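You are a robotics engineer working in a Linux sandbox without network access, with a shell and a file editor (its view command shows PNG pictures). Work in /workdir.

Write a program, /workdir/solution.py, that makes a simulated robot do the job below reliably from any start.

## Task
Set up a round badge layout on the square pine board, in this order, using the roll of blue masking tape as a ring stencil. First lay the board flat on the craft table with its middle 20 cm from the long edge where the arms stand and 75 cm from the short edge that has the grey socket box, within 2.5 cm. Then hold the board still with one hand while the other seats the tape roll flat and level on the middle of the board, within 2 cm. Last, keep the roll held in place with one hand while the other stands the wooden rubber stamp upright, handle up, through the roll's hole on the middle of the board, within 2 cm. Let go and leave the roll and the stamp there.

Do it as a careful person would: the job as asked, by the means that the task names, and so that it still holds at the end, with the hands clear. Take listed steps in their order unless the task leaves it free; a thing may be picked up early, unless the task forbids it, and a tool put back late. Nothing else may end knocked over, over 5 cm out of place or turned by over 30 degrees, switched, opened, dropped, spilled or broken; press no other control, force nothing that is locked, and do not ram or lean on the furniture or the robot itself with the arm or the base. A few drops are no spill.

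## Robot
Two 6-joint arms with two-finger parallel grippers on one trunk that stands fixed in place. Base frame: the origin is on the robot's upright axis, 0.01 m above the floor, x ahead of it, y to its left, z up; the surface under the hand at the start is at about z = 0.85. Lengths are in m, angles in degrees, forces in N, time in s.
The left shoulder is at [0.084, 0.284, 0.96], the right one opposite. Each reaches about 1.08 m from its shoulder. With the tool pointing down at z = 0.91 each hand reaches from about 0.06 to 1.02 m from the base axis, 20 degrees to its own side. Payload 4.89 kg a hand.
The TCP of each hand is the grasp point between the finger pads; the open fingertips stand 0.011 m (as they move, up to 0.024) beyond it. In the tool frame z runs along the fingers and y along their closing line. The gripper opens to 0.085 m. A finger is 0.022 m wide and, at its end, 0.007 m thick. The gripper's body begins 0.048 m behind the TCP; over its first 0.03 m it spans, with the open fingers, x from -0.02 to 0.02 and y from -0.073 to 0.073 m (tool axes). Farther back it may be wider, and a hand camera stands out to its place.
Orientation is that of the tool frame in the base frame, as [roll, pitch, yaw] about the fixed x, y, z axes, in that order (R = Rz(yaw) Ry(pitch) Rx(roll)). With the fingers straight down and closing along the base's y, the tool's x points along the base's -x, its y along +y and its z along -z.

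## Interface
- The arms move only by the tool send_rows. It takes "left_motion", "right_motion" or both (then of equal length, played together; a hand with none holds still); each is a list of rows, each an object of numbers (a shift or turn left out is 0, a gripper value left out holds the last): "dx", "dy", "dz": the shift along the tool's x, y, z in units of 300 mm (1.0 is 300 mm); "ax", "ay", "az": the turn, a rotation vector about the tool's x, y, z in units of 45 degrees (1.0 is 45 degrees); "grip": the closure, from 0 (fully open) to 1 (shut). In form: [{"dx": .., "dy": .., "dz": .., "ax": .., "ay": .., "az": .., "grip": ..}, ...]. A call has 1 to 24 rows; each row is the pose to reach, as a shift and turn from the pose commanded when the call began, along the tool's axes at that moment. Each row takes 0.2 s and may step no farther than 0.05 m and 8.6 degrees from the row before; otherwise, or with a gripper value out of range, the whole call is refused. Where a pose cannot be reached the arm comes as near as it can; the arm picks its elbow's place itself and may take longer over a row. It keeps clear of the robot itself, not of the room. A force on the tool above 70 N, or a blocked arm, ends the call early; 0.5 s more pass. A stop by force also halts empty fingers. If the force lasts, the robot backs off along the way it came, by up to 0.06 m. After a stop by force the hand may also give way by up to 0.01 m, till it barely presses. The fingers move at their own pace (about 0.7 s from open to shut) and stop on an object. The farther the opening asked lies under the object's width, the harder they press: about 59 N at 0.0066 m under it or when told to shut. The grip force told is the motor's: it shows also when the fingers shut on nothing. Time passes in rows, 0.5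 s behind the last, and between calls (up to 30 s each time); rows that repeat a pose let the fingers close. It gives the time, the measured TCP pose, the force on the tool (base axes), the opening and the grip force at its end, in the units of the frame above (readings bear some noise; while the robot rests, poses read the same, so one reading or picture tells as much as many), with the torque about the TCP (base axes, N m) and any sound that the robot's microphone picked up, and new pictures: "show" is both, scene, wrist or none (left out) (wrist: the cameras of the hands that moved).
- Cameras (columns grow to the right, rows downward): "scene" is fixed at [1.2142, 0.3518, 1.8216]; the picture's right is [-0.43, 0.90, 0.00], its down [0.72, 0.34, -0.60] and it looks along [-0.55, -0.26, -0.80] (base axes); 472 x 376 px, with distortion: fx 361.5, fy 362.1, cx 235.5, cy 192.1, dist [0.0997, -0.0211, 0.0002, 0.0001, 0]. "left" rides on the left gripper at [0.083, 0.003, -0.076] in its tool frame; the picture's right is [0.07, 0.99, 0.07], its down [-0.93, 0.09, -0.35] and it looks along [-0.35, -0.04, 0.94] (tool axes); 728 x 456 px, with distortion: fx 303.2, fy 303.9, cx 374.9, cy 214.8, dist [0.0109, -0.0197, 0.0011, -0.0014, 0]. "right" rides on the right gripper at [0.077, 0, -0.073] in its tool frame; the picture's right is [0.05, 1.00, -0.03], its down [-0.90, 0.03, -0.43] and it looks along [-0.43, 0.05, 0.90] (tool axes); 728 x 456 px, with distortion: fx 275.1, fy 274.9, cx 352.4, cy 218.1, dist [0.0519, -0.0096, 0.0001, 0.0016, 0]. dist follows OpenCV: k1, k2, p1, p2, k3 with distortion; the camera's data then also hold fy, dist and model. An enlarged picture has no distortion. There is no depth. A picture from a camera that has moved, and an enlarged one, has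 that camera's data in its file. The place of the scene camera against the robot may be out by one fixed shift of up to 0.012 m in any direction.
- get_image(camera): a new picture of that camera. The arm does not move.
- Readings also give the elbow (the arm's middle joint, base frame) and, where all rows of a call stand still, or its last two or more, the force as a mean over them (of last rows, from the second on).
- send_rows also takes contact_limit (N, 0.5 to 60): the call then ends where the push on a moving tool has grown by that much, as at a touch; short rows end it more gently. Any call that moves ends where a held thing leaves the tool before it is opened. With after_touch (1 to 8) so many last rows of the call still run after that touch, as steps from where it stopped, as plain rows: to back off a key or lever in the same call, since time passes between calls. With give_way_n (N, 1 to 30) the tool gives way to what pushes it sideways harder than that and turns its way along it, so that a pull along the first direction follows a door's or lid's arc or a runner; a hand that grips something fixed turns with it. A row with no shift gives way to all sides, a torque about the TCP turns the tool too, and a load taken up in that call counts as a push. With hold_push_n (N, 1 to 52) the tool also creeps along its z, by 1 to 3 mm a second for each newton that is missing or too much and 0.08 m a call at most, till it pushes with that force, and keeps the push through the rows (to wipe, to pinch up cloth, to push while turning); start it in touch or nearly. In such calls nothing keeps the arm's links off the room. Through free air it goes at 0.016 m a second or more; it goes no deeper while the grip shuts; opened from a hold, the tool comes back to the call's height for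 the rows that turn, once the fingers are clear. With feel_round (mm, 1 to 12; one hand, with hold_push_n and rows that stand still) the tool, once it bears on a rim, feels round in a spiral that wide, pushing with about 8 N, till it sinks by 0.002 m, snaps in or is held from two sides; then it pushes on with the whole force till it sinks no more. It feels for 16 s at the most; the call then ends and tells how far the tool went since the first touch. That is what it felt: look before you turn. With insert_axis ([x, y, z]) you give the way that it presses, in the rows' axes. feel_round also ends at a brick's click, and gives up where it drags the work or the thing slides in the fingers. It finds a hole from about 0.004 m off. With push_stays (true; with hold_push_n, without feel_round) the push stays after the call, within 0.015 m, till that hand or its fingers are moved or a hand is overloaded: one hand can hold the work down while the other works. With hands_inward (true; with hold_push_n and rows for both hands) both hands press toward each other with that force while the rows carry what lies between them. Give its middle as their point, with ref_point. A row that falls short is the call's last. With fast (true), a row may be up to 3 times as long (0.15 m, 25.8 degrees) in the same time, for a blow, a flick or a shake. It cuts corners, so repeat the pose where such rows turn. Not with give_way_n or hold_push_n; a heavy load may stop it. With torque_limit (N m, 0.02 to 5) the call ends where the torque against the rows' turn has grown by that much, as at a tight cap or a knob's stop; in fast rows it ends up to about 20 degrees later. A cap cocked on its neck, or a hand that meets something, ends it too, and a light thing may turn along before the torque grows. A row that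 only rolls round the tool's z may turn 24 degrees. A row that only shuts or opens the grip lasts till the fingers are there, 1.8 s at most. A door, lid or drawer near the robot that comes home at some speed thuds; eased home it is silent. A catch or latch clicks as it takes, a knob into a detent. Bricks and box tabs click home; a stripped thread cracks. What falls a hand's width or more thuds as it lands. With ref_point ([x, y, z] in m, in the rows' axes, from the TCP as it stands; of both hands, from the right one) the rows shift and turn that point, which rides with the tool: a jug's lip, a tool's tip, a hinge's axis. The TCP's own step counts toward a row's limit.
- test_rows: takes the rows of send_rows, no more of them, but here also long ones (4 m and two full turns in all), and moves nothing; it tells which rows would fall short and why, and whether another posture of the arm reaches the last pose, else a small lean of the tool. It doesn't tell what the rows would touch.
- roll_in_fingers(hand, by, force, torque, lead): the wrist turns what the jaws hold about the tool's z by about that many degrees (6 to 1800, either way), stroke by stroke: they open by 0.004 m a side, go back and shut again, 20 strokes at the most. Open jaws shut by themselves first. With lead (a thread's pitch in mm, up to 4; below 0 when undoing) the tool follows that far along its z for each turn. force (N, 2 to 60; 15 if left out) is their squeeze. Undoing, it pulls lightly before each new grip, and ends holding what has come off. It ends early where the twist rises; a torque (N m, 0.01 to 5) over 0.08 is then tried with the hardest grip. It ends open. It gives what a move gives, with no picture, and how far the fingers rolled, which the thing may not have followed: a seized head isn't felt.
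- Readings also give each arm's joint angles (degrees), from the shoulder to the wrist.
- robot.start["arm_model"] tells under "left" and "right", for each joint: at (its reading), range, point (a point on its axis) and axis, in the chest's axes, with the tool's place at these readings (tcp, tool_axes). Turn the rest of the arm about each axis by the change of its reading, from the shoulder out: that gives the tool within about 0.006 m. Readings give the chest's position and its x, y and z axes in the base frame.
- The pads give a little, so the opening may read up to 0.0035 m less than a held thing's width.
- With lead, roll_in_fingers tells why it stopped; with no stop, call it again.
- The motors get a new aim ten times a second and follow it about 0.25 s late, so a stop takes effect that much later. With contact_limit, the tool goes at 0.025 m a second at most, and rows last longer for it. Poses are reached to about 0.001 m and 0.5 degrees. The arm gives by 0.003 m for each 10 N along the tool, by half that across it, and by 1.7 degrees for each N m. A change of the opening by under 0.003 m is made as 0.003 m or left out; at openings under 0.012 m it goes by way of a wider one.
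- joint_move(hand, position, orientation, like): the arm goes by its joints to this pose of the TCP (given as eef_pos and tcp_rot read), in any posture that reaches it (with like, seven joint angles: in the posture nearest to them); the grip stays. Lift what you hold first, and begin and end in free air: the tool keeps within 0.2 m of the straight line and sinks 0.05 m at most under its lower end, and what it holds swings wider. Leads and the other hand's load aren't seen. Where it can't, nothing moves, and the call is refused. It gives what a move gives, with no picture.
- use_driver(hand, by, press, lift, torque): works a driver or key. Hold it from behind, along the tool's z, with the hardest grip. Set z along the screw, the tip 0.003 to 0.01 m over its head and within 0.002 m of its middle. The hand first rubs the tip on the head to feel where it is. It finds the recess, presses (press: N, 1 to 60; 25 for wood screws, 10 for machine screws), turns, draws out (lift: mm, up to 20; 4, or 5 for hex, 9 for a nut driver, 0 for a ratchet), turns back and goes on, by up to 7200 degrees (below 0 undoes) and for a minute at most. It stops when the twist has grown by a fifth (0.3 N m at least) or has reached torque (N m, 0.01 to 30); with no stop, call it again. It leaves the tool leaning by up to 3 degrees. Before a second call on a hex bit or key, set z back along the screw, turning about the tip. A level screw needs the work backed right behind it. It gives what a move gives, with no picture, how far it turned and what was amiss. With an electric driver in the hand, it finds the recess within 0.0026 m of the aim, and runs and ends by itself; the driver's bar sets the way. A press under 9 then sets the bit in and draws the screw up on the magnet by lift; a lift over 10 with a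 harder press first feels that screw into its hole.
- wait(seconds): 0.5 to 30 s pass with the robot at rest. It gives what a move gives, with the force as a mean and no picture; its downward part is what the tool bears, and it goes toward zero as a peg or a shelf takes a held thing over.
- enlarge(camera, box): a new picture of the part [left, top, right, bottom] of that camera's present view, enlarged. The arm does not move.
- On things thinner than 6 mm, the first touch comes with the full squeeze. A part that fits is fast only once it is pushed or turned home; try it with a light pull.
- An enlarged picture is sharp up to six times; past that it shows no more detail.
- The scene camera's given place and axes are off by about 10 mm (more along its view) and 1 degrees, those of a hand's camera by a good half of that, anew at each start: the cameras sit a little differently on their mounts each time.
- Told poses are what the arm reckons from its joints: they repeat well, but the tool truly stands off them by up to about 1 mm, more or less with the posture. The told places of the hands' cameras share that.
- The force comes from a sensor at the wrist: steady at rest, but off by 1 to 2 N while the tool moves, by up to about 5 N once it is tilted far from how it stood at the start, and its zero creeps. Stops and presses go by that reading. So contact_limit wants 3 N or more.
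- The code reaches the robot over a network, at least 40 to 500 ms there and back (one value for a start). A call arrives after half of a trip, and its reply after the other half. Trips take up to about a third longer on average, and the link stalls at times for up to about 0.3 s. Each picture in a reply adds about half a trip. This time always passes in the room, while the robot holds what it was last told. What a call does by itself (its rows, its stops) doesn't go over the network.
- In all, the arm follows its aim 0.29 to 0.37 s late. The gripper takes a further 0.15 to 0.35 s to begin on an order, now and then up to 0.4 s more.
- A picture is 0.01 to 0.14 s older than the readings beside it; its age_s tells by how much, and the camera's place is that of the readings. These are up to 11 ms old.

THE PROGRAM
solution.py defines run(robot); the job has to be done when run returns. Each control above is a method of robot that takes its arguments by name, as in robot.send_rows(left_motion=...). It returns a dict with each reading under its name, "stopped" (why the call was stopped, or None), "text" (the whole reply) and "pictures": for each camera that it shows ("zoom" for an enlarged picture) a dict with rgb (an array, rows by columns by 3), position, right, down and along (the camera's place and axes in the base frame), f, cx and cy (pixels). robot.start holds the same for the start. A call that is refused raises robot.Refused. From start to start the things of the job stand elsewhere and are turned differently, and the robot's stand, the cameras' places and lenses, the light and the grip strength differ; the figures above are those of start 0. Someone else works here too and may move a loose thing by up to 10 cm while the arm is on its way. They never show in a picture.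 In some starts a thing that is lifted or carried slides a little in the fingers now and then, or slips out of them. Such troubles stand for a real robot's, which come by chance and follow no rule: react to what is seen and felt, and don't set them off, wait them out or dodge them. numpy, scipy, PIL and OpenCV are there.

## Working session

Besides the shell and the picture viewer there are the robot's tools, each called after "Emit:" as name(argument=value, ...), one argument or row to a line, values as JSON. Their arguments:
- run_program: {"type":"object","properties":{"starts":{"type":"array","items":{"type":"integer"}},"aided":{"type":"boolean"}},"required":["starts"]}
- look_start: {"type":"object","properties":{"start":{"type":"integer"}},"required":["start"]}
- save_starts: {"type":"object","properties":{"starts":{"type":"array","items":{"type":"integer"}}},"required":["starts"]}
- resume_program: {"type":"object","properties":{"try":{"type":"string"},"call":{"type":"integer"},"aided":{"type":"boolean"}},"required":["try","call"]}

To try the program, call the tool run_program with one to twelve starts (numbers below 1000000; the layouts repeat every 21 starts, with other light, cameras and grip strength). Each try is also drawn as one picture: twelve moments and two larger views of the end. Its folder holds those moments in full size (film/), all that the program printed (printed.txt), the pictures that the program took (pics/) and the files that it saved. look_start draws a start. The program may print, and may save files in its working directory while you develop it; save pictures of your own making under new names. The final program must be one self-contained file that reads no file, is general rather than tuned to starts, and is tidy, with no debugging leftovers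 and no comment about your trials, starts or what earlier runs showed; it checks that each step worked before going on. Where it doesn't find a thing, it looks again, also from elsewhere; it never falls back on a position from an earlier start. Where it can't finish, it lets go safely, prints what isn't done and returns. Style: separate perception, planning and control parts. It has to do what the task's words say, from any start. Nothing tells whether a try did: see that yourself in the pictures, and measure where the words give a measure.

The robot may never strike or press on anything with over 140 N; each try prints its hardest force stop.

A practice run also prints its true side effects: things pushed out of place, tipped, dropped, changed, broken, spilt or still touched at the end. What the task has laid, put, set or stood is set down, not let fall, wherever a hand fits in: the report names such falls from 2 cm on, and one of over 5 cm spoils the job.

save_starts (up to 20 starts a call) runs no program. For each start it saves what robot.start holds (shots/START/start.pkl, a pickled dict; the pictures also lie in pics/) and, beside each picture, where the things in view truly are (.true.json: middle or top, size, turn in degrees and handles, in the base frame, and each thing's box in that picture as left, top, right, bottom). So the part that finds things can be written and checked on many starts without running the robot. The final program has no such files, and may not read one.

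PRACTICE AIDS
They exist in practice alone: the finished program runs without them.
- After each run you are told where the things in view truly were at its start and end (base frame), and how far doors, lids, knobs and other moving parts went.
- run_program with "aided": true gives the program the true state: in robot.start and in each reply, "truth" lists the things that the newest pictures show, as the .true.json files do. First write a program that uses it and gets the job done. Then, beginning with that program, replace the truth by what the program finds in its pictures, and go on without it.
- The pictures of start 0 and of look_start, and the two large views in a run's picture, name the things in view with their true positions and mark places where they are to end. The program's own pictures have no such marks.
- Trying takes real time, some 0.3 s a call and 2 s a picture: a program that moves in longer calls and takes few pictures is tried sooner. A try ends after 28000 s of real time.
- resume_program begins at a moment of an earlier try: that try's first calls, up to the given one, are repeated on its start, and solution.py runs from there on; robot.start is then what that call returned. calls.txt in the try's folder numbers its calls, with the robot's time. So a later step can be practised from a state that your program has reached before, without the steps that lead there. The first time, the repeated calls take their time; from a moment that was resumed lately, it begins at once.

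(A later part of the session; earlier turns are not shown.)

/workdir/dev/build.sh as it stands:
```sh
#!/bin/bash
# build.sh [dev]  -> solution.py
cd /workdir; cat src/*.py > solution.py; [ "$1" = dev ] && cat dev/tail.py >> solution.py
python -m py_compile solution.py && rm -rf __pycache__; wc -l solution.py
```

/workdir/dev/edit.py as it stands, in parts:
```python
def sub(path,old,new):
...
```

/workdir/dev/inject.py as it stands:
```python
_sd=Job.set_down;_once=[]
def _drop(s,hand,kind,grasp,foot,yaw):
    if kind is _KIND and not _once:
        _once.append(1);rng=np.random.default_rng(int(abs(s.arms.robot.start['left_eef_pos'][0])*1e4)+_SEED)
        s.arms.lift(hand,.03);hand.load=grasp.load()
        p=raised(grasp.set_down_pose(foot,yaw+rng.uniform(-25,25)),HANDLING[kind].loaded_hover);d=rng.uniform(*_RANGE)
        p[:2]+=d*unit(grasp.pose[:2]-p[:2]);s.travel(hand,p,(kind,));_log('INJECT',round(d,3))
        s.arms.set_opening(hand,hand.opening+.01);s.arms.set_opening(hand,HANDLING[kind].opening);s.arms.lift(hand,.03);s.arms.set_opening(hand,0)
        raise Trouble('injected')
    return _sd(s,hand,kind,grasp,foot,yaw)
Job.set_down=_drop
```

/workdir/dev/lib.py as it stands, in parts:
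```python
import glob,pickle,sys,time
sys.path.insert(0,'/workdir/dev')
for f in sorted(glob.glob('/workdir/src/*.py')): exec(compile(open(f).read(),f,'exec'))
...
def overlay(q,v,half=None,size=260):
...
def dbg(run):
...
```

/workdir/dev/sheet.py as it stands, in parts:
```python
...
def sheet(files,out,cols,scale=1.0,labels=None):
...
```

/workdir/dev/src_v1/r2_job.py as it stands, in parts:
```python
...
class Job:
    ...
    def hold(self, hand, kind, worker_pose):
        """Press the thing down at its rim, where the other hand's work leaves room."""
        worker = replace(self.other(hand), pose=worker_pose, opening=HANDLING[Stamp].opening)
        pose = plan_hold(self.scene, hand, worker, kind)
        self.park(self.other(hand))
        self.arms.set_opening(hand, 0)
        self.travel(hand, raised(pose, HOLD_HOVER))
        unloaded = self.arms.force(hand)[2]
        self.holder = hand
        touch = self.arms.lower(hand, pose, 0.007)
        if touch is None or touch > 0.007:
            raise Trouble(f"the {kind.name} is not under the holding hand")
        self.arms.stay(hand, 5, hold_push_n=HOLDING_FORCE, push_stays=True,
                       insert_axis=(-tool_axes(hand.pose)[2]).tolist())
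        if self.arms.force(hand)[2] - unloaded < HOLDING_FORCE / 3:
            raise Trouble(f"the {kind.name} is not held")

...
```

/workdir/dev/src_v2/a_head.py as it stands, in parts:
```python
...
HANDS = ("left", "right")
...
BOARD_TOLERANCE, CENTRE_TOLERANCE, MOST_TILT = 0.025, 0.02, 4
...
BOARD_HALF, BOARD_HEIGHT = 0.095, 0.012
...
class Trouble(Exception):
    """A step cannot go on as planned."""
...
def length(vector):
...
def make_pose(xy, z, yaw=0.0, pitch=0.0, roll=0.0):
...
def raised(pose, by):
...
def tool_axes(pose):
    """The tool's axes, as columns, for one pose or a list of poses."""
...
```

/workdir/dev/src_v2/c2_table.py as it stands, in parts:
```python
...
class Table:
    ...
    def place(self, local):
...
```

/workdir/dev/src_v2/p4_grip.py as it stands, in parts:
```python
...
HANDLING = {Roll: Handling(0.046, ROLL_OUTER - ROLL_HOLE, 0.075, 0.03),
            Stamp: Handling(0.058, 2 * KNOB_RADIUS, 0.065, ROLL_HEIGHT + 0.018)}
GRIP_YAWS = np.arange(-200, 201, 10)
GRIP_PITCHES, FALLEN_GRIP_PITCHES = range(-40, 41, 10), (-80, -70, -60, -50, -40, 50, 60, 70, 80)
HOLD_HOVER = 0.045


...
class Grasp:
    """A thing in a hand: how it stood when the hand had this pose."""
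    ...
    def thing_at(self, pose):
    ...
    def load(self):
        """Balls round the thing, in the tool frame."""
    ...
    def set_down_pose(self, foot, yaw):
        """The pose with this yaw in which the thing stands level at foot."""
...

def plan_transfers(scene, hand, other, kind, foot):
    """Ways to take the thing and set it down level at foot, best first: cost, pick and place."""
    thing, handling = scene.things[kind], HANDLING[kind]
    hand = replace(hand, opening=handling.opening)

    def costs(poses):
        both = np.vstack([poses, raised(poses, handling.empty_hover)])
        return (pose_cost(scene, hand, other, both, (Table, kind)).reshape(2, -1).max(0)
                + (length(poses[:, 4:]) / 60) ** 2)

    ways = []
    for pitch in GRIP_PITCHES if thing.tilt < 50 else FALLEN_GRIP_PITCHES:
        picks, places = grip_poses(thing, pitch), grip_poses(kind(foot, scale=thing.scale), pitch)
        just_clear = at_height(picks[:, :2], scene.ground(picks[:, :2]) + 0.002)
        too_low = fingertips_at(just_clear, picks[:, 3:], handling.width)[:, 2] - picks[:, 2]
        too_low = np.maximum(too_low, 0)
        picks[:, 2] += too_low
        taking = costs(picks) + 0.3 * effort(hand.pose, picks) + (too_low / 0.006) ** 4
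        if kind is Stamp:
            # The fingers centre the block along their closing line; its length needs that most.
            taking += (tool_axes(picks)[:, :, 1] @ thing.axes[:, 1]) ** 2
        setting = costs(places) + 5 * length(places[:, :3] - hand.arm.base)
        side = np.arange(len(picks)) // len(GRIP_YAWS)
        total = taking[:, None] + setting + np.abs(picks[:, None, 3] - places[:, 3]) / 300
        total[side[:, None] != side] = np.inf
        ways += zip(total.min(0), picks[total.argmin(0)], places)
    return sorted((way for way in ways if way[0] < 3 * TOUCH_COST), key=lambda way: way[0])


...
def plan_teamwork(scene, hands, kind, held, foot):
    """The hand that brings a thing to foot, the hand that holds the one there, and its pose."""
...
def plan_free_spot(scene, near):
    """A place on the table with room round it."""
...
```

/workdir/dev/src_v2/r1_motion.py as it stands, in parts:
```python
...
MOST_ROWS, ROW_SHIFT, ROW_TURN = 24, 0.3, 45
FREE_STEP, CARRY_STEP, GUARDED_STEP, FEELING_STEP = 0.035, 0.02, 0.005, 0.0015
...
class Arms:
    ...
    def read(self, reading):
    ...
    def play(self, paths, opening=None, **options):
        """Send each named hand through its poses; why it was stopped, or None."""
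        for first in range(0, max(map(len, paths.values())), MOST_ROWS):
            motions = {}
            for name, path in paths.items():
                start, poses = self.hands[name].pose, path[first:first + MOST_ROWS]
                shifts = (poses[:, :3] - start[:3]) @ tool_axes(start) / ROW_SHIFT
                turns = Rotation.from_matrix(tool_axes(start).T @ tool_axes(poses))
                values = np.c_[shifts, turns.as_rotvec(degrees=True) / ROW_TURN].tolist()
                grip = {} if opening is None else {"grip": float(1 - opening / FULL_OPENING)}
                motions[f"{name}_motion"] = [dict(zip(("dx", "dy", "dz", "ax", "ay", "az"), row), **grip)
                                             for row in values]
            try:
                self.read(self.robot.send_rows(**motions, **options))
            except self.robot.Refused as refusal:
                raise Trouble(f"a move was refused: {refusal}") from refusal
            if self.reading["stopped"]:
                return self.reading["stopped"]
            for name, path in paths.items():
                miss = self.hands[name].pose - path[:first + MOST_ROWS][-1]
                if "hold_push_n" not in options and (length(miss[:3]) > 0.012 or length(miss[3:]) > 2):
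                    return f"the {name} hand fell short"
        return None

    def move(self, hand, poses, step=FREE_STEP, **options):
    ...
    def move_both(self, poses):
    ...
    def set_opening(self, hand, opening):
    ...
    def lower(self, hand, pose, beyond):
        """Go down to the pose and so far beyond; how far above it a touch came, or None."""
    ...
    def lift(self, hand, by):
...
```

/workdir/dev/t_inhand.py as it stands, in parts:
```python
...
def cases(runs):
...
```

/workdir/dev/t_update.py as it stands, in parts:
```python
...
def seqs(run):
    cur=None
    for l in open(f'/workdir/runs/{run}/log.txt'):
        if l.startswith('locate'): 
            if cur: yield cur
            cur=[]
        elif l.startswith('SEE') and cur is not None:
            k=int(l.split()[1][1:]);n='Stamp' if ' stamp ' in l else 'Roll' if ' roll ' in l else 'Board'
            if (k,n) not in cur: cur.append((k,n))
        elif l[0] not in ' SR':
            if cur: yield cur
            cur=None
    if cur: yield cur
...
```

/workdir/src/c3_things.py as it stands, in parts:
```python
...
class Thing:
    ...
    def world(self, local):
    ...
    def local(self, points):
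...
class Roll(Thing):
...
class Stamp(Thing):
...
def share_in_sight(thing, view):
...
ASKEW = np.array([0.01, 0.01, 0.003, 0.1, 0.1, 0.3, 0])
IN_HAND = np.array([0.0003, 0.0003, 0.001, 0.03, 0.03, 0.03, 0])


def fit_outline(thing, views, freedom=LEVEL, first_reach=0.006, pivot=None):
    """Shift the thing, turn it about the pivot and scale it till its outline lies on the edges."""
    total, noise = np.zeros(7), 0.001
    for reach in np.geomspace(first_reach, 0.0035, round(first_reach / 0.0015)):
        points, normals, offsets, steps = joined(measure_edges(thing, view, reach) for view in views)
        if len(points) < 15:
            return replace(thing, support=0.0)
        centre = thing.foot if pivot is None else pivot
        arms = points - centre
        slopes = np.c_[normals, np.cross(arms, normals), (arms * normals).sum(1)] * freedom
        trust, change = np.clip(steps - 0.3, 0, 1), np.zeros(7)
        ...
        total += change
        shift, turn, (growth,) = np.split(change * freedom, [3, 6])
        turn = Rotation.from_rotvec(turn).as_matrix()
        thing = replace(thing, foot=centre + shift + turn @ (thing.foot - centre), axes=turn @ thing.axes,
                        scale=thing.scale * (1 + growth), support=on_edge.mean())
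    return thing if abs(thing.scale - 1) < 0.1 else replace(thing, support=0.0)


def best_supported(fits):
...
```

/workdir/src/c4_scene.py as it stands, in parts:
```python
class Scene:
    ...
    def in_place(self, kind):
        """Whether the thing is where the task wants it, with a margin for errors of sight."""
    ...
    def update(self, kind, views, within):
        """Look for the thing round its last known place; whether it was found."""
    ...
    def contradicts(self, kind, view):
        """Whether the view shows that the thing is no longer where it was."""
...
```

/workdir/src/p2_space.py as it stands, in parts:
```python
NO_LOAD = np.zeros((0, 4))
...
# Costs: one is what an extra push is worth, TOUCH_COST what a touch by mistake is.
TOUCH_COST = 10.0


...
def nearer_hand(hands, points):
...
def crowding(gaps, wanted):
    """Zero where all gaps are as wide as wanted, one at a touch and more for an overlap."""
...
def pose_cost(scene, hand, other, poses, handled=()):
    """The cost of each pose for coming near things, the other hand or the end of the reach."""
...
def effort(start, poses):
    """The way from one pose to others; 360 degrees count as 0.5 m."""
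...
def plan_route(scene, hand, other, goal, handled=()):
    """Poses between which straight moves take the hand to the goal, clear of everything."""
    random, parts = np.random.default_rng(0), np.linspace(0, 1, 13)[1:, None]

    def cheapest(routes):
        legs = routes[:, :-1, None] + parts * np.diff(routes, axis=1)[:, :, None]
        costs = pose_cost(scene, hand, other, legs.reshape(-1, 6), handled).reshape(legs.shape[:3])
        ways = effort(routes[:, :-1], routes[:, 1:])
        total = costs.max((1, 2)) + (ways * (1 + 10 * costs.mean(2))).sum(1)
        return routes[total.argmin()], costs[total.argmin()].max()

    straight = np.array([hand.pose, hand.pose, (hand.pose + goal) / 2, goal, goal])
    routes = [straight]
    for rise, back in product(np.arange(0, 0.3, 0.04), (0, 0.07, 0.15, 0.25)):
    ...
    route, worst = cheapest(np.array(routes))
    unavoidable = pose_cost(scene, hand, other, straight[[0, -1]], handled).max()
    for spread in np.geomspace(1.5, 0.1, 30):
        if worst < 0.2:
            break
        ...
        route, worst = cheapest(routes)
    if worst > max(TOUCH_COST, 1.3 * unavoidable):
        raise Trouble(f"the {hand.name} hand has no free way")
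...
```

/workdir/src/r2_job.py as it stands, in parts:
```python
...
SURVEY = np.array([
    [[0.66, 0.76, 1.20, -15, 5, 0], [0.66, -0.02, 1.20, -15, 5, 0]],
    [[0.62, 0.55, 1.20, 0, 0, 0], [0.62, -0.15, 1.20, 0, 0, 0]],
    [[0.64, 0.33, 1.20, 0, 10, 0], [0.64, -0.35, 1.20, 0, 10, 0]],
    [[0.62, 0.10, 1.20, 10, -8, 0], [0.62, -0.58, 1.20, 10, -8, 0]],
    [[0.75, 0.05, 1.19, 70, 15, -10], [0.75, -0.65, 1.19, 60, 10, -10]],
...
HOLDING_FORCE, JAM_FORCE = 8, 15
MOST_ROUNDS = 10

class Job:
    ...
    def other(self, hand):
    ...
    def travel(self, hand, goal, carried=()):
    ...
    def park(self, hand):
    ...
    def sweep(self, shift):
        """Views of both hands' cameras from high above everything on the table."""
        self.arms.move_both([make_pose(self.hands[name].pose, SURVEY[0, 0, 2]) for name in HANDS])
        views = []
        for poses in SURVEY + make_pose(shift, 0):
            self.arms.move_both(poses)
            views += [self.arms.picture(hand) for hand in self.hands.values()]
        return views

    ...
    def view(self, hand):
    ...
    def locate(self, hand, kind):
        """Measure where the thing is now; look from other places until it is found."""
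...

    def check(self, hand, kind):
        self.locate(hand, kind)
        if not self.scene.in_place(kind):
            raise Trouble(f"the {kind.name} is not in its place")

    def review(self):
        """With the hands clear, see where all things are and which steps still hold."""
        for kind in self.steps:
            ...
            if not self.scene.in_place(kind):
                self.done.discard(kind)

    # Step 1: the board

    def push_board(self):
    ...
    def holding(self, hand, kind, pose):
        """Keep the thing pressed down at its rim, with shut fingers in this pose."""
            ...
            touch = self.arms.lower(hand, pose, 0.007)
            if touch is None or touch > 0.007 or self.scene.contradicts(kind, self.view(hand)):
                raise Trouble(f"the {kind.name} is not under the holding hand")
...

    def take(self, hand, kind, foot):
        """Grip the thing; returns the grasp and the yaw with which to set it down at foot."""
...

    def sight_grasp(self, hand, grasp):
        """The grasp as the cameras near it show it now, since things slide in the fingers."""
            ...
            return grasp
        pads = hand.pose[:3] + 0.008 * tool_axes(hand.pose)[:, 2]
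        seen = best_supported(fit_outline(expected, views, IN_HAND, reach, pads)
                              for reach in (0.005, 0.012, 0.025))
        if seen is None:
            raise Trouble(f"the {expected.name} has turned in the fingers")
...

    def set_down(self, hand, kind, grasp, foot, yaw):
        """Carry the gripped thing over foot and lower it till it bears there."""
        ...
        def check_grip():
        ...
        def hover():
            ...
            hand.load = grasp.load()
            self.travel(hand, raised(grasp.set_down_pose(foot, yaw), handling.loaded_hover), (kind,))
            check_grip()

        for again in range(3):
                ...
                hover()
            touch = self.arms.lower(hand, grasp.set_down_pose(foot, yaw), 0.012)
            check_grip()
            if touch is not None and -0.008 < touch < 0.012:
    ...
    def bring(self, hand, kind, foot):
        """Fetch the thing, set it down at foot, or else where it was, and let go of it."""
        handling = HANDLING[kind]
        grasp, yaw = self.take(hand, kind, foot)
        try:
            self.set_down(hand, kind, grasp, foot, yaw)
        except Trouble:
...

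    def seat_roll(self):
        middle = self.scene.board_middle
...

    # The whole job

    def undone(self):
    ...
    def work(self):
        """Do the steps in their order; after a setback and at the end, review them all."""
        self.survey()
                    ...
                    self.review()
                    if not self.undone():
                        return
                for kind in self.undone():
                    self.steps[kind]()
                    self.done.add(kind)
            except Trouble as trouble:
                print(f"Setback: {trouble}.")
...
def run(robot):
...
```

```bash
cd /workdir && diff -r dev/src_v2 src | head -150
```

```text
diff -r dev/src_v2/c3_things.py src/c3_things.py
57a58,61
>     @property
>     def level(self):
>         return self.tilt < 0.1
> 
134c138,142
<         return np.arange(0, 360 if self.tilt else 180, 7.5)
---
>         return np.arange(0, 180 if self.level else 360, 7.5)
> 
>     def coloured(self, tones):
>         red_rubber = tones[..., 2] > 0.3
>         return Thing.coloured(tones) | (red_rubber & (self.tilt > 80))
139c147
<         for tilt, way in product((22, 44, 66, 88, 108), np.eye(3)[1:]):
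---
>         for tilt, way in product((22, 44, 66, 88, 104, 120), np.eye(3)[1:]):
302,303c310,311
< def find_level(guesses, views):
<     """The guess that the views bear out best once it is shifted on its ground, or None."""
---
> def best_guess(guesses, views):
>     """The guess that the views bear out best when it is fitted to each of them, or None."""
306c314,315
<         fits = [fit_outline(guess, [view]) for view in clear_views(guess, views)]
---
>         freedom = LEVEL if guess.level else ASKEW
>         fits = [fit_outline(guess, [view], freedom) for view in clear_views(guess, views)]
312,313c321,322
< def find_askew(kind, views, region, grounds):
<     """A thing that has fallen over or leans on something, from several views; or None."""
---
> def find_in_any_posture(kind, views, region, grounds):
>     """A thing that stands, lies or leans on something, from several views at once; or None."""
316,318c325,331
<     guesses = sorted(guesses, key=lambda guess: -guess.support)[:16]
<     return best_supported(fit_outline(guess, clear, ASKEW, 0.012) for guess in guesses
<                           if len(clear := clear_views(guess, views)) > 1)
---
>     fits = []
>     for guess in sorted(guesses, key=lambda guess: -guess.support)[:16]:
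>         clear = clear_views(guess, views)
>         if len(clear) > 1:
>             level, askew = (fit_outline(guess, clear, freedom, 0.012) for freedom in (LEVEL, ASKEW))
>             fits.append(level if guess.level and level.support > askew.support - 0.05 else askew)
>     return best_supported(fits)
diff -r dev/src_v2/c4_scene.py src/c4_scene.py
49,51c49,55
<         found = find_level([*guesses, last], views)
<         if found is None and kind is not Board and len(views) > 1:
<             found = find_askew(kind, views, region, (*grounds, grounds[1] + ROLL_HEIGHT))
---
>         found = best_guess([*guesses, last], views)
>         # A fair fit in an unexpected place may be the wood's grain: that takes several views.
>         if found is None or (found.support < 0.9 and length(found.foot - last.foot) > 0.01):
>             if len(views) == 1:
>                 return False
>             if kind is not Board:
>                 found = find_in_any_posture(kind, views, region, (*grounds, grounds[1] + ROLL_HEIGHT))
diff -r dev/src_v2/p2_space.py src/p2_space.py
15a16
>     bad_poses: list = field(default_factory=list)
52a54,57
>     if {Roll, Stamp} & set(handled) and len(hand.load):
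>         cost += crowding(scene.table.local(poses[:, :2]), 0.05)
>     for pose in hand.bad_poses:
>         cost += 0.4 * np.exp(-(effort(pose, poses) / 0.04) ** 2)
93c98
<     """A pose for a free view down on the point, other than from the places already tried."""
---
>     """A pose for a free view down on the point, at an angle to those already tried."""
106c111
<         cost += 3 * np.exp(-(length(eyes - eye) / 0.07) ** 2)
---
>         cost += 5 * np.exp(-(length(sights - unit(point - eye)) / 0.45) ** 2)
diff -r dev/src_v2/r2_job.py src/r2_job.py
62c62
<             things = {kind: find_level(likely_places(kind(), views, WORKSPACE, table.z), views)
---
>             things = {kind: best_guess(likely_places(kind(), views, WORKSPACE, table.z), views)
```

```bash
cd /workdir && cat > /tmp/e.py <<'E'
import sys;sys.path.insert(0,'/workdir/dev')
from edit import sub
f='src/c3_things.py'
sub(f,'''    @property
    def xy(self):''','''    def swung(self, pivot, rotation_vector):
        turn = Rotation.from_rotvec(rotation_vector).as_matrix()
        return replace(self, foot=pivot + turn @ (self.foot - pivot), axes=turn @ self.axes)

    @property
    def xy(self):''')
sub(f,'''        turn = Rotation.from_rotvec(turn).as_matrix()
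        thing = replace(thing, foot=centre + shift + turn @ (thing.foot - centre), axes=turn @ thing.axes,
                        scale=thing.scale * (1 + growth), support=on_edge.mean())
''','''        thing = thing.swung(centre, turn)
        thing = replace(thing, foot=thing.foot + shift, scale=thing.scale * (1 + growth),
                        support=on_edge.mean())
''')
f='src/p2_space.py'
sub(f,'''    if {Roll, Stamp} & set(handled) and len(hand.load):
        cost += crowding(scene.table.local(poses[:, :2]), 0.05)
''','')
sub(f,"hand.bad_poses:","hand.out_of_reach:")
sub(f,"    bad_poses: list","    out_of_reach: list")
sub(f,'''    random, parts = np.random.default_rng(0), np.linspace(0, 1, 13)[1:, None]

    def cheapest(routes):
''','''    random, parts = np.random.default_rng(0), np.linspace(0, 1, 13)[1:, None]
    straight = np.array([hand.pose, hand.pose, (hand.pose + goal) / 2, goal, goal])

    def inside_edge(routes):
        return scene.table.local(routes[..., :2])[..., 0].min(-1)

    def cheapest(routes):
        if len(hand.load):
            routes = routes[inside_edge(routes) > min(inside_edge(straight), 0.08) - 0.01]
''')
sub(f,'''    straight = np.array([hand.pose, hand.pose, (hand.pose + goal) / 2, goal, goal])
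    routes = [straight]''','''    routes = [straight]''')
sub(f,'''    unavoidable = pose_cost(scene, hand, other, straight[[0, -1]], handled).max()
''','')
sub(f,'''    if worst > max(TOUCH_COST, 1.3 * unavoidable):''','''    at_start, at_goal = pose_cost(scene, hand, other, straight[[0, -1]], handled)
    if worst > max(TOUCH_COST, 1.3 * at_start, 1.3 * min(at_goal, MOST_COST)):''')
sub(f,'''TOUCH_COST = 10.0
''','''TOUCH_COST, MOST_COST = 10.0, 30.0
''')

f='src/p4_grip.py'
sub(f,'''def plan_transfers(scene, hand, other, kind, foot):
    """Ways to take the thing and set it down level at foot, best first: cost, pick and place."""
    thing, handling = scene.things[kind], HANDLING[kind]
    hand = replace(hand, opening=handling.opening)

    def costs(poses):
        both = np.vstack([poses, raised(poses, handling.empty_hover)])
        return (pose_cost(scene, hand, other, both, (Table, kind)).reshape(2, -1).max(0)
                + (length(poses[:, 4:]) / 60) ** 2)

    ways = []
''','''def grip_cost(scene, hand, other, kind, poses):
    """The cost of coming down to each pose, or leaving it, with the fingers open."""
    handling = HANDLING[kind]
    both = np.vstack([poses, raised(poses, handling.empty_hover)])
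    costs = pose_cost(scene, replace(hand, opening=handling.opening, load=NO_LOAD), other, both,
                      (Table, kind))
    return costs.reshape(2, -1).max(0) + (length(poses[:, 4:]) / 60) ** 2


def place_cost(scene, hand, other, kind, poses):
    return grip_cost(scene, hand, other, kind, poses) + 5 * length(poses[:, :3] - hand.arm.base)


def plan_transfers(scene, hand, other, kind, foot):
    """Ways to take the thing and set it down level at foot, best first: cost, pick and place."""
    thing, handling, ways = scene.things[kind], HANDLING[kind], []
''')
sub(f,'''        taking = costs(picks) + 0.3 * effort(hand.pose, picks) + (too_low / 0.006) ** 4
''','''        taking = (grip_cost(scene, hand, other, kind, picks) + 0.3 * effort(hand.pose, picks)
                  + (too_low / 0.006) ** 4)
''')
sub(f,'''        setting = costs(places) + 5 * length(places[:, :3] - hand.arm.base)
''','''        setting = place_cost(scene, hand, other, kind, places)
''')
sub(f,"np.abs(picks[:, None, 3] - places[:, 3]) / 300","TURN_COST * np.abs(picks[:, None, 3] - places[:, 3])")
sub(f,'''way[0] < 3 * TOUCH_COST), key=lambda way: way[0])
''','''way[0] < MOST_COST), key=lambda way: way[0])


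def plan_pick(scene, hand, other, kind, foot):
    ways = plan_transfers(scene, hand, other, kind, foot)
    if not ways:
        raise Trouble(f"there is no room to grip the {kind.name}")
    return ways[0][1]


def plan_place(scene, hand, other, grasp, foot):
    """The pose in which to set the thing in the hand down level at foot."""
    poses = np.array([grasp.set_down_pose(foot, yaw) for yaw in GRIP_YAWS])
    costs = (place_cost(scene, hand, other, type(grasp.thing), poses)
             + TURN_COST * np.abs(poses[:, 3] - hand.pose[3]))
    if costs.min() > MOST_COST:
        raise Trouble(f"there is no room to set the {grasp.thing.name} down")
    return poses[costs.argmin()]
''')
sub(f,"HOLD_HOVER = 0.045\n","TURN_COST = 1 / 300\nHOLD_HOVER = 0.045\n")

f='src/r1_motion.py'
sub(f,'''            for name, path in paths.items():
                miss = self.hands[name].pose - path[:first + MOST_ROWS][-1]
                if "hold_push_n" not in options and (length(miss[:3]) > 0.012 or length(miss[3:]) > 2):
                    return f"the {name} hand fell short"
        return None
''','''            if "hold_push_n" not in options:
                for name, path in paths.items():
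                    self.check_arrival(self.hands[name], path[:first + MOST_ROWS][-1])
        return None

    @staticmethod
    def check_arrival(hand, aim):
        turn = Rotation.from_matrix(tool_axes(hand.pose).T @ tool_axes(aim)).magnitude()
        if length((hand.pose - aim)[:3]) > 0.012 or np.degrees(turn) > 2.5:
            hand.out_of_reach.append(aim)
            raise Trouble(f"the {hand.name} hand fell short")
''')

f='src/r2_job.py'
sub(f,"MOST_ROUNDS = 10","MOST_ROUNDS = 16")
sub(f,'''        self.arms.move_both([make_pose(self.hands[name].pose, SURVEY[0, 0, 2]) for name in HANDS])
        views = []
        for poses in SURVEY + make_pose(shift, 0):
            self.arms.move_both(poses)
''','''        self.arms.move_both([make_pose(self.hands[name].pose, SURVEY[0, 0, 2]) for name in HANDS])
        views = []
        for poses in SURVEY + make_pose(shift, 0):
            with suppress(Trouble):
                self.arms.move_both(poses)
''')
sub(f,'''    def check(self, hand, kind):
        self.locate(hand, kind)
        if not self.scene.in_place(kind):
            raise Trouble(f"the {kind.name} is not in its place")

''','')
sub(f,'''see where all things are and which steps still hold."""''','''see which steps still hold and where the next step's thing is."""''')
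sub(f,'''                self.done.discard(kind)
''','''                self.done.discard(kind)
            if kind not in self.done:
                return
''')
sub(f,"if touch is None or touch > 0.007 or self.scene.contradicts(kind, self.view(hand)):","if touch is None or touch > 0.007:")
s=open('/workdir/'+f).read()
a=s.index("    def take(self");b=s.index("    def sight_grasp")
s=s[:a]+'''    def grip(self, hand, kind, pose, wary):
        """Go down to the pose and shut the fingers; whether they hold the thing."""
        handling = HANDLING[kind]
        touch = self.arms.lower(hand, pose, 0) or 0.0
        if touch < BOARD_HEIGHT and not (wary and self.scene.contradicts(kind, self.view(hand))):
            if touch:
                self.arms.lift(hand, 0.003)
            self.arms.set_opening(hand, 0)
            if abs(hand.opening - handling.width) < 0.007:
                return True
            self.arms.set_opening(hand, handling.opening)
        self.arms.move(hand, raised(pose, handling.empty_hover), CARRY_STEP)
        return False

    def take(self, hand, kind, foot):
        """Grip the thing so that it can be set down at foot, once two looks agree on its place."""
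        handling, confirmed = HANDLING[kind], False
        self.arms.set_opening(hand, handling.opening)
        for attempt in range(7):
            expected = self.scene.things[kind]
            pick = plan_pick(self.scene, hand, self.other(hand), kind, foot)
            self.travel(hand, raised(pick, handling.empty_hover))
            ready = self.scene.update(kind, [self.view(hand)], 0.12) or confirmed
            thing = self.scene.things[kind] if ready else self.locate(hand, kind)
            unmoved = length(thing.foot - expected.foot) < 0.007
            confirmed = unmoved and not ready
            pick[:3] += thing.world(kind.grip_centre) - expected.world(kind.grip_centre)
            if ready and unmoved and self.grip(hand, kind, pick, wary=attempt < 3):
                return Grasp(thing, hand.pose)
        raise Trouble(f"the {kind.name} could not be gripped")

'''+s[b:]
open('/workdir/'+f,'w').write(s)
sub(f,'''        pads = hand.pose[:3] + 0.008 * tool_axes(hand.pose)[:, 2]
        seen = best_supported(fit_outline(expected, views, IN_HAND, reach, pads)
                              for reach in (0.005, 0.012, 0.025))
''','''        _, closing, along = tool_axes(hand.pose).T
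        pads = hand.pose[:3] + 0.008 * along
        fits = [fit_outline(expected, views, IN_HAND, reach, pads) for reach in (0.005, 0.012, 0.025)]
        if max(fit.support for fit in fits) < SURE_SUPPORT:
            fits += [fit_outline(expected.swung(pads, swing * closing), views, IN_HAND, 0.012, pads)
                     for swing in np.radians([-36, -24, -12, 12, 24, 36])]
        seen = best_supported(fits)
''')
sub('src/c4_scene.py',"found.support < 0.9 and","found.support < SURE_SUPPORT and")
sub('src/c3_things.py','''IN_HAND = np.array([0.0003, 0.0003, 0.001, 0.03, 0.03, 0.03, 0])
''','''IN_HAND = np.array([0.0003, 0.0003, 0.001, 0.03, 0.03, 0.03, 0])

# A thing's support is the share of its outline that lies on edges; so much is no chance.
SURE_SUPPORT = 0.9
''')
sub(f,"def set_down(self, hand, kind, grasp, foot, yaw):","def set_down(self, hand, kind, grasp, foot):")
sub(f,'''            self.travel(hand, raised(grasp.set_down_pose(foot, yaw), handling.loaded_hover), (kind,))
            check_grip()
''','''            pose = plan_place(self.scene, hand, self.other(hand), grasp, foot)
            self.travel(hand, raised(pose, handling.loaded_hover), (kind,))
            check_grip()
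            return pose
''')
sub(f,'''            hover()
            seen''','''            place = hover()
            seen''')
sub(f,'''                hover()
            touch = self.arms.lower(hand, grasp.set_down_pose(foot, yaw), 0.012)''','''                place = hover()
            touch = self.arms.lower(hand, place, 0.012)''')
sub(f,'''        grasp, yaw = self.take(hand, kind, foot)''','''        grasp = self.take(hand, kind, foot)''')
sub(f,"self.set_down(hand, kind, grasp, foot, yaw)","self.set_down(hand, kind, grasp, foot)")
s=open('/workdir/'+f).read()
a=s.index("    def seat_roll(self");b=s.index("    # The whole job")
s=s[:a]+'''    def set_stamp_aside(self):
        """Stand a stamp that has fallen over, or is in the way, on a free place of the table."""
        hand = nearer_hand(self.hands, self.scene.things[Stamp].xy)
        self.park(self.other(hand))
        self.bring(hand, Stamp, plan_free_spot(self.scene, self.scene.things[Stamp].xy))
        if self.locate(hand, Stamp).tilt > MOST_TILT:
            raise Trouble("the stamp has fallen over")

    def seat_roll(self):
        middle = self.scene.board_middle
        if length(self.scene.things[Stamp].xy - middle[:2]) < Roll.radius + Stamp.radius:
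            self.set_stamp_aside()
        worker, holder, pose = plan_teamwork(self.scene, self.hands, Roll, Board, middle)
        with self.holding(holder, Board, pose):
            self.bring(worker, Roll, middle)

    def stand_stamp(self):
        if self.scene.things[Stamp].tilt > 4 * MOST_TILT:
            self.set_stamp_aside()
        worker, holder, pose = plan_teamwork(self.scene, self.hands, Stamp, Roll,
                                             self.scene.things[Roll].foot)
        with self.holding(holder, Roll, pose):
            hole = self.locate(worker, Roll).foot
            if not self.scene.in_place(Roll):
                raise Trouble("the tape roll has left its place")
            self.bring(worker, Stamp, hole)

'''+s[b:]
open('/workdir/'+f,'w').write(s)
sub(f,'''        """Do the steps in their order; after a setback and at the end, review them all."""''','''        """Do the steps in their order, with a review after each step and each setback."""''')
sub(f,'''                    if not self.undone():
                        return
                for kind in self.undone():
                    self.steps[kind]()
                    self.done.add(kind)
''','''                if not self.undone():
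                    return
                kind = self.undone()[0]
                self.steps[kind]()
                self.done.add(kind)
''')
sub('dev/inject.py',"def _drop(s,hand,kind,grasp,foot,yaw):","def _drop(s,hand,kind,grasp,foot):")
sub('dev/inject.py',"s.arms.lift(hand,.03);hand.load=grasp.load()","s.arms.lift(hand,.03);hand.load=grasp.load();yaw=plan_place(s.scene,hand,s.other(hand),grasp,foot)[3]")
sub('dev/inject.py',"return _sd(s,hand,kind,grasp,foot,yaw)","return _sd(s,hand,kind,grasp,foot)")
sub('dev/inject.py',"if kind is _KIND and not _once:\n        _once.append(1)","if kind in _RANGE and kind not in _once:\n        _once.append(kind)")
sub('dev/inject.py',"d=rng.uniform(*_RANGE)","d=rng.uniform(*_RANGE[kind])")
E
python /tmp/e.py && dev/build.sh
cat > /tmp/a.py <<'E'
import sys;sys.path.insert(0,'/workdir/dev')
from lib import *
D=dbg('017_start105');v=D['view'](42);q=Stamp(**[u for u in D['updates'] if u[0]==40][-1][3])
g=Grasp(q,D['views'][41]['pose']);e=g.thing_at(v.pose);_,c,a=tool_axes(v.pose).T;pads=v.pose[:3]+.008*a
print(share_in_sight(e,v));F=[fit_outline(e,[v],IN_HAND,r,pads) for r in (.005,.012,.025)]+[fit_outline(e.swung(pads,s*c),[v],IN_HAND,.012,pads) for s in np.radians([-36,-24,-12,12,24,36])]
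for f in F: print(round(f.support,2),round(f.tilt),(f.foot-e.foot)*1000)
sheet([overlay(f,v,size=300,half=170) for f in [e,max(F,key=lambda f:f.support)]],'/workdir/view/a.png',2,1)
E
python /tmp/a.py
```

```text
1717 solution.py
0.6756756756756757
0.33 3 [-3.5732  1.1899 -0.2128]
0.12 6 [-4.1312 -4.4551  6.2821]
0.0 0 [0. 0. 0.]
1.0 35 [  5.9261 -33.477   10.9929]
1.0 32 [  5.3379 -30.6086  10.6055]
0.64 21 [  5.4807 -20.5032  10.1711]
0.37 14 [-4.1462 14.0376  2.8803]
0.48 22 [-5.9506 21.8084  4.0751]
0.22 42 [-7.058  39.5055 17.1504]
```

View /workdir/view/a.png

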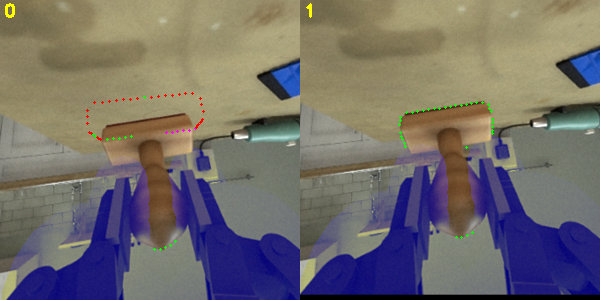

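```bash
cd /workdir && cat > /tmp/e.py <<'E'
import sys;sys.path.insert(0,'/workdir/dev')
from edit import sub
f='src/r2_job.py'
sub(f,'''        _, closing, along = tool_axes(hand.pose).T
        pads = hand.pose[:3] + 0.008 * along
        fits = [fit_outline(expected, views, IN_HAND, reach, pads) for reach in (0.005, 0.012, 0.025)]
        if max(fit.support for fit in fits) < SURE_SUPPORT:
            fits += [fit_outline(expected.swung(pads, swing * closing), views, IN_HAND, 0.012, pads)
                     for swing in np.radians([-36, -24, -12, 12, 24, 36])]
        seen = best_supported(fits)
''','''        seen = find_in_hand(expected, views, hand.pose)
''')
f='src/c3_things.py'
sub(f,'''0.03, 0.03, 0.03, 0])
''','''0.03, 0.03, 0.03, 0])
SLID_IN_HAND = np.array([0.001, 0.001, 0.002, 0.1, 0.1, 0.1, 0])
''')
s=open('/workdir/'+f).read()
s+='''def find_in_hand(expected, views, pose):
    """A gripped thing, which may have turned about the pads of the hand in this pose; or None."""
    _, closing, along = tool_axes(pose).T
    pads = pose[:3] + 0.008 * along
    fits = [fit_outline(expected, views, IN_HAND, 0.005, pads)]
    if fits[0].support < SURE_SUPPORT:
        fits += [fit_outline(expected.swung(pads, swing * closing), views, SLID_IN_HAND, reach, pads)
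                 for swing, reach in product(np.radians([0, -15, 15, -30, 30]), (0.01, 0.02))]
    return best_supported(fits)


'''
open('/workdir/'+f,'w').write(s)
E
python /tmp/e.py && cat > /tmp/a.py <<'E'
import sys;sys.path.insert(0,'/workdir/dev')
from t_inhand import *
D=dbg('017_start105');v=D['view'](42);q=Stamp(**[u for u in D['updates'] if u[0]==40][-1][3])
g=Grasp(q,D['views'][41]['pose']);e=g.thing_at(v.pose);f=find_in_hand(e,[v],v.pose);print(f.support,f.tilt,f.foot-e.foot)
for r,k,e,pose,V,t in cases([f'016_start{i}' for i in (2,7,10,14,8,3)]+[f'017_start{i}' for i in range(100,108)]):
    V=[v for v in V if length(v.pose[:3]-e.foot)<.2 and abs(v.call-max(w.call for w in V))<2]
    f=find_in_hand(e,V,pose);m=[0,0,.0125 if isinstance(e,Roll) else .039]
    print(r[9:],k,e.name,len(V),round(sum(share_in_sight(e,v) for v in V),2),f and f'q{f.support:.2f} T{f.tilt:.0f} shift {((f.foot-e.foot)*1000).round(1)}',t and (t.get('tilt'),((e.world(m)-t['centre'])*1000).round(1).tolist(),f and ((f.world(m)-t['centre'])*1000).round(1).tolist()))
E
python /tmp/a.py
```

```text
0.9714285714285714 35.22550810611528 [ 0.006  -0.0325  0.0111]
2 25 tape roll 2 0.68 q1.00 T0 shift [ 0.1 -0.3 -0.5] (0, [-0.5, -0.2, 0.5], [-0.3, -0.4, -0.0])
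2 39 stamp 2 0.27 None (1, [-0.7, -1.0, -1.4], None)
7 27 tape roll 2 0.61 q1.00 T2 shift [ 0.1 -0.2 -0.5] (2, [0.8, 0.2, -1.1], [1.1, -0.1, -1.6])
7 34 stamp 2 0.71 q0.97 T2 shift [ 1.5  1.5 -0.9] (0, [-0.3, -0.6, -1.3], [0.3, -0.0, -2.2])
10 23 tape roll 2 0.59 q1.00 T1 shift [-0.5 -0.  -1. ] (0, [1.5, 0.5, 0.9], [1.0, 0.6, -0.1])
10 37 stamp 2 0.74 q0.97 T16 shift [ 8.4 14.8  2.8] (15, [-2.9, -5.2, -2.9], [0.4, 0.1, -1.6])
10 39 stamp 2 0.73 None (73, [14.5, 18.9, -12.9], None)
14 23 tape roll 2 0.72 q0.99 T3 shift [-0.9 -1.6 -3.2] (3, [0.4, 0.7, 2.8], [0.1, -0.6, -0.4])
14 37 stamp 2 0.96 q0.89 T3 shift [-0.7 -2.1 -0.5] (1, [-0.0, 0.4, -1.1], [-0.2, 0.1, -1.7])
8 25 tape roll 2 0.77 q1.00 T1 shift [ 0.6 -1.2 -1. ] None
8 32 stamp 2 0.88 q1.00 T1 shift [ 1.2  0.2 -0.7] None
3 25 tape roll 2 0.66 q1.00 T0 shift [ 0.2 -0.7 -0.9] (1, [-0.3, 2.0, 1.0], [-0.1, 1.4, 0.0])
3 32 stamp 2 0.66 q1.00 T2 shift [ 0.5 -1.6  0.2] (0, [-1.6, 0.6, 1.1], [-1.4, 0.1, 1.3])
101 34 tape roll 2 1.02 q1.00 T0 shift [-0.1 -0.  -0.4] (0, [-0.1, 1.8, 0.2], [-0.1, 1.7, -0.2])
101 46 stamp 1 0.21 None (2, [0.3, -0.7, 1.8], None)
101 53 stamp 2 0.79 q0.97 T2 shift [-2.  -0.7 -0.5] (3, [-0.5, 1.2, 0.1], [-1.2, 0.9, -0.5])
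102 27 tape roll 2 0.66 q0.98 T2 shift [-0.6 -0.3 -0.2] (0, [0.6, 2.2, 0.3], [0.4, 1.9, 0.0])
102 58 stamp 1 0.69 q0.98 T1 shift [ 0.5  0.5 -1. ] (6, [0.9, 1.3, -1.5], [1.3, 1.2, -2.4])
102 65 stamp 2 0.68 q0.93 T2 shift [ 1.8  0.2 -0.3] (0, [-1.6, 0.7, -0.3], [-0.9, 0.7, -0.7])
103 27 tape roll 2 0.74 q1.00 T1 shift [ 0.4 -1.  -0.7] None
103 41 stamp 2 0.72 q0.96 T1 shift [0.7 0.9 1. ] None
104 26 tape roll 2 1.03 q1.00 T1 shift [ 0.6 -0.5 -0.7] (0, [2.0, 0.8, 1.0], [2.5, 0.2, 0.3])
104 41 stamp 2 0.72 q0.91 T1 shift [ 0.6  1.2 -0.7] (2, [-1.1, -1.7, 2.7], [-0.8, -1.3, 1.9])
105 23 tape roll 2 1.12 q1.00 T0 shift [-0.1 -0.7  0.4] None
106 29 tape roll 2 0.96 q1.00 T1 shift [ 1.3 -1.1 -1. ] None
106 43 stamp 2 0.73 q0.94 T3 shift [-2.6 -0.2 -0.7] None
107 23 tape roll 2 0.81 q1.00 T0 shift [ 0.9 -1.4 -0.3] (0, [0.4, 0.6, 0.9], [1.3, -0.7, 0.6])
```

```bash
cd /workdir && dev/build.sh dev && (cat dev/inject.py; echo "_SEED,_RANGE=0,{Stamp:(.008,.11),Roll:(.01,.16)}") >> solution.py && python -m py_compile solution.py && python -m pyflakes solution.py 2>/dev/null | head
```

```text
1785 solution.py
```

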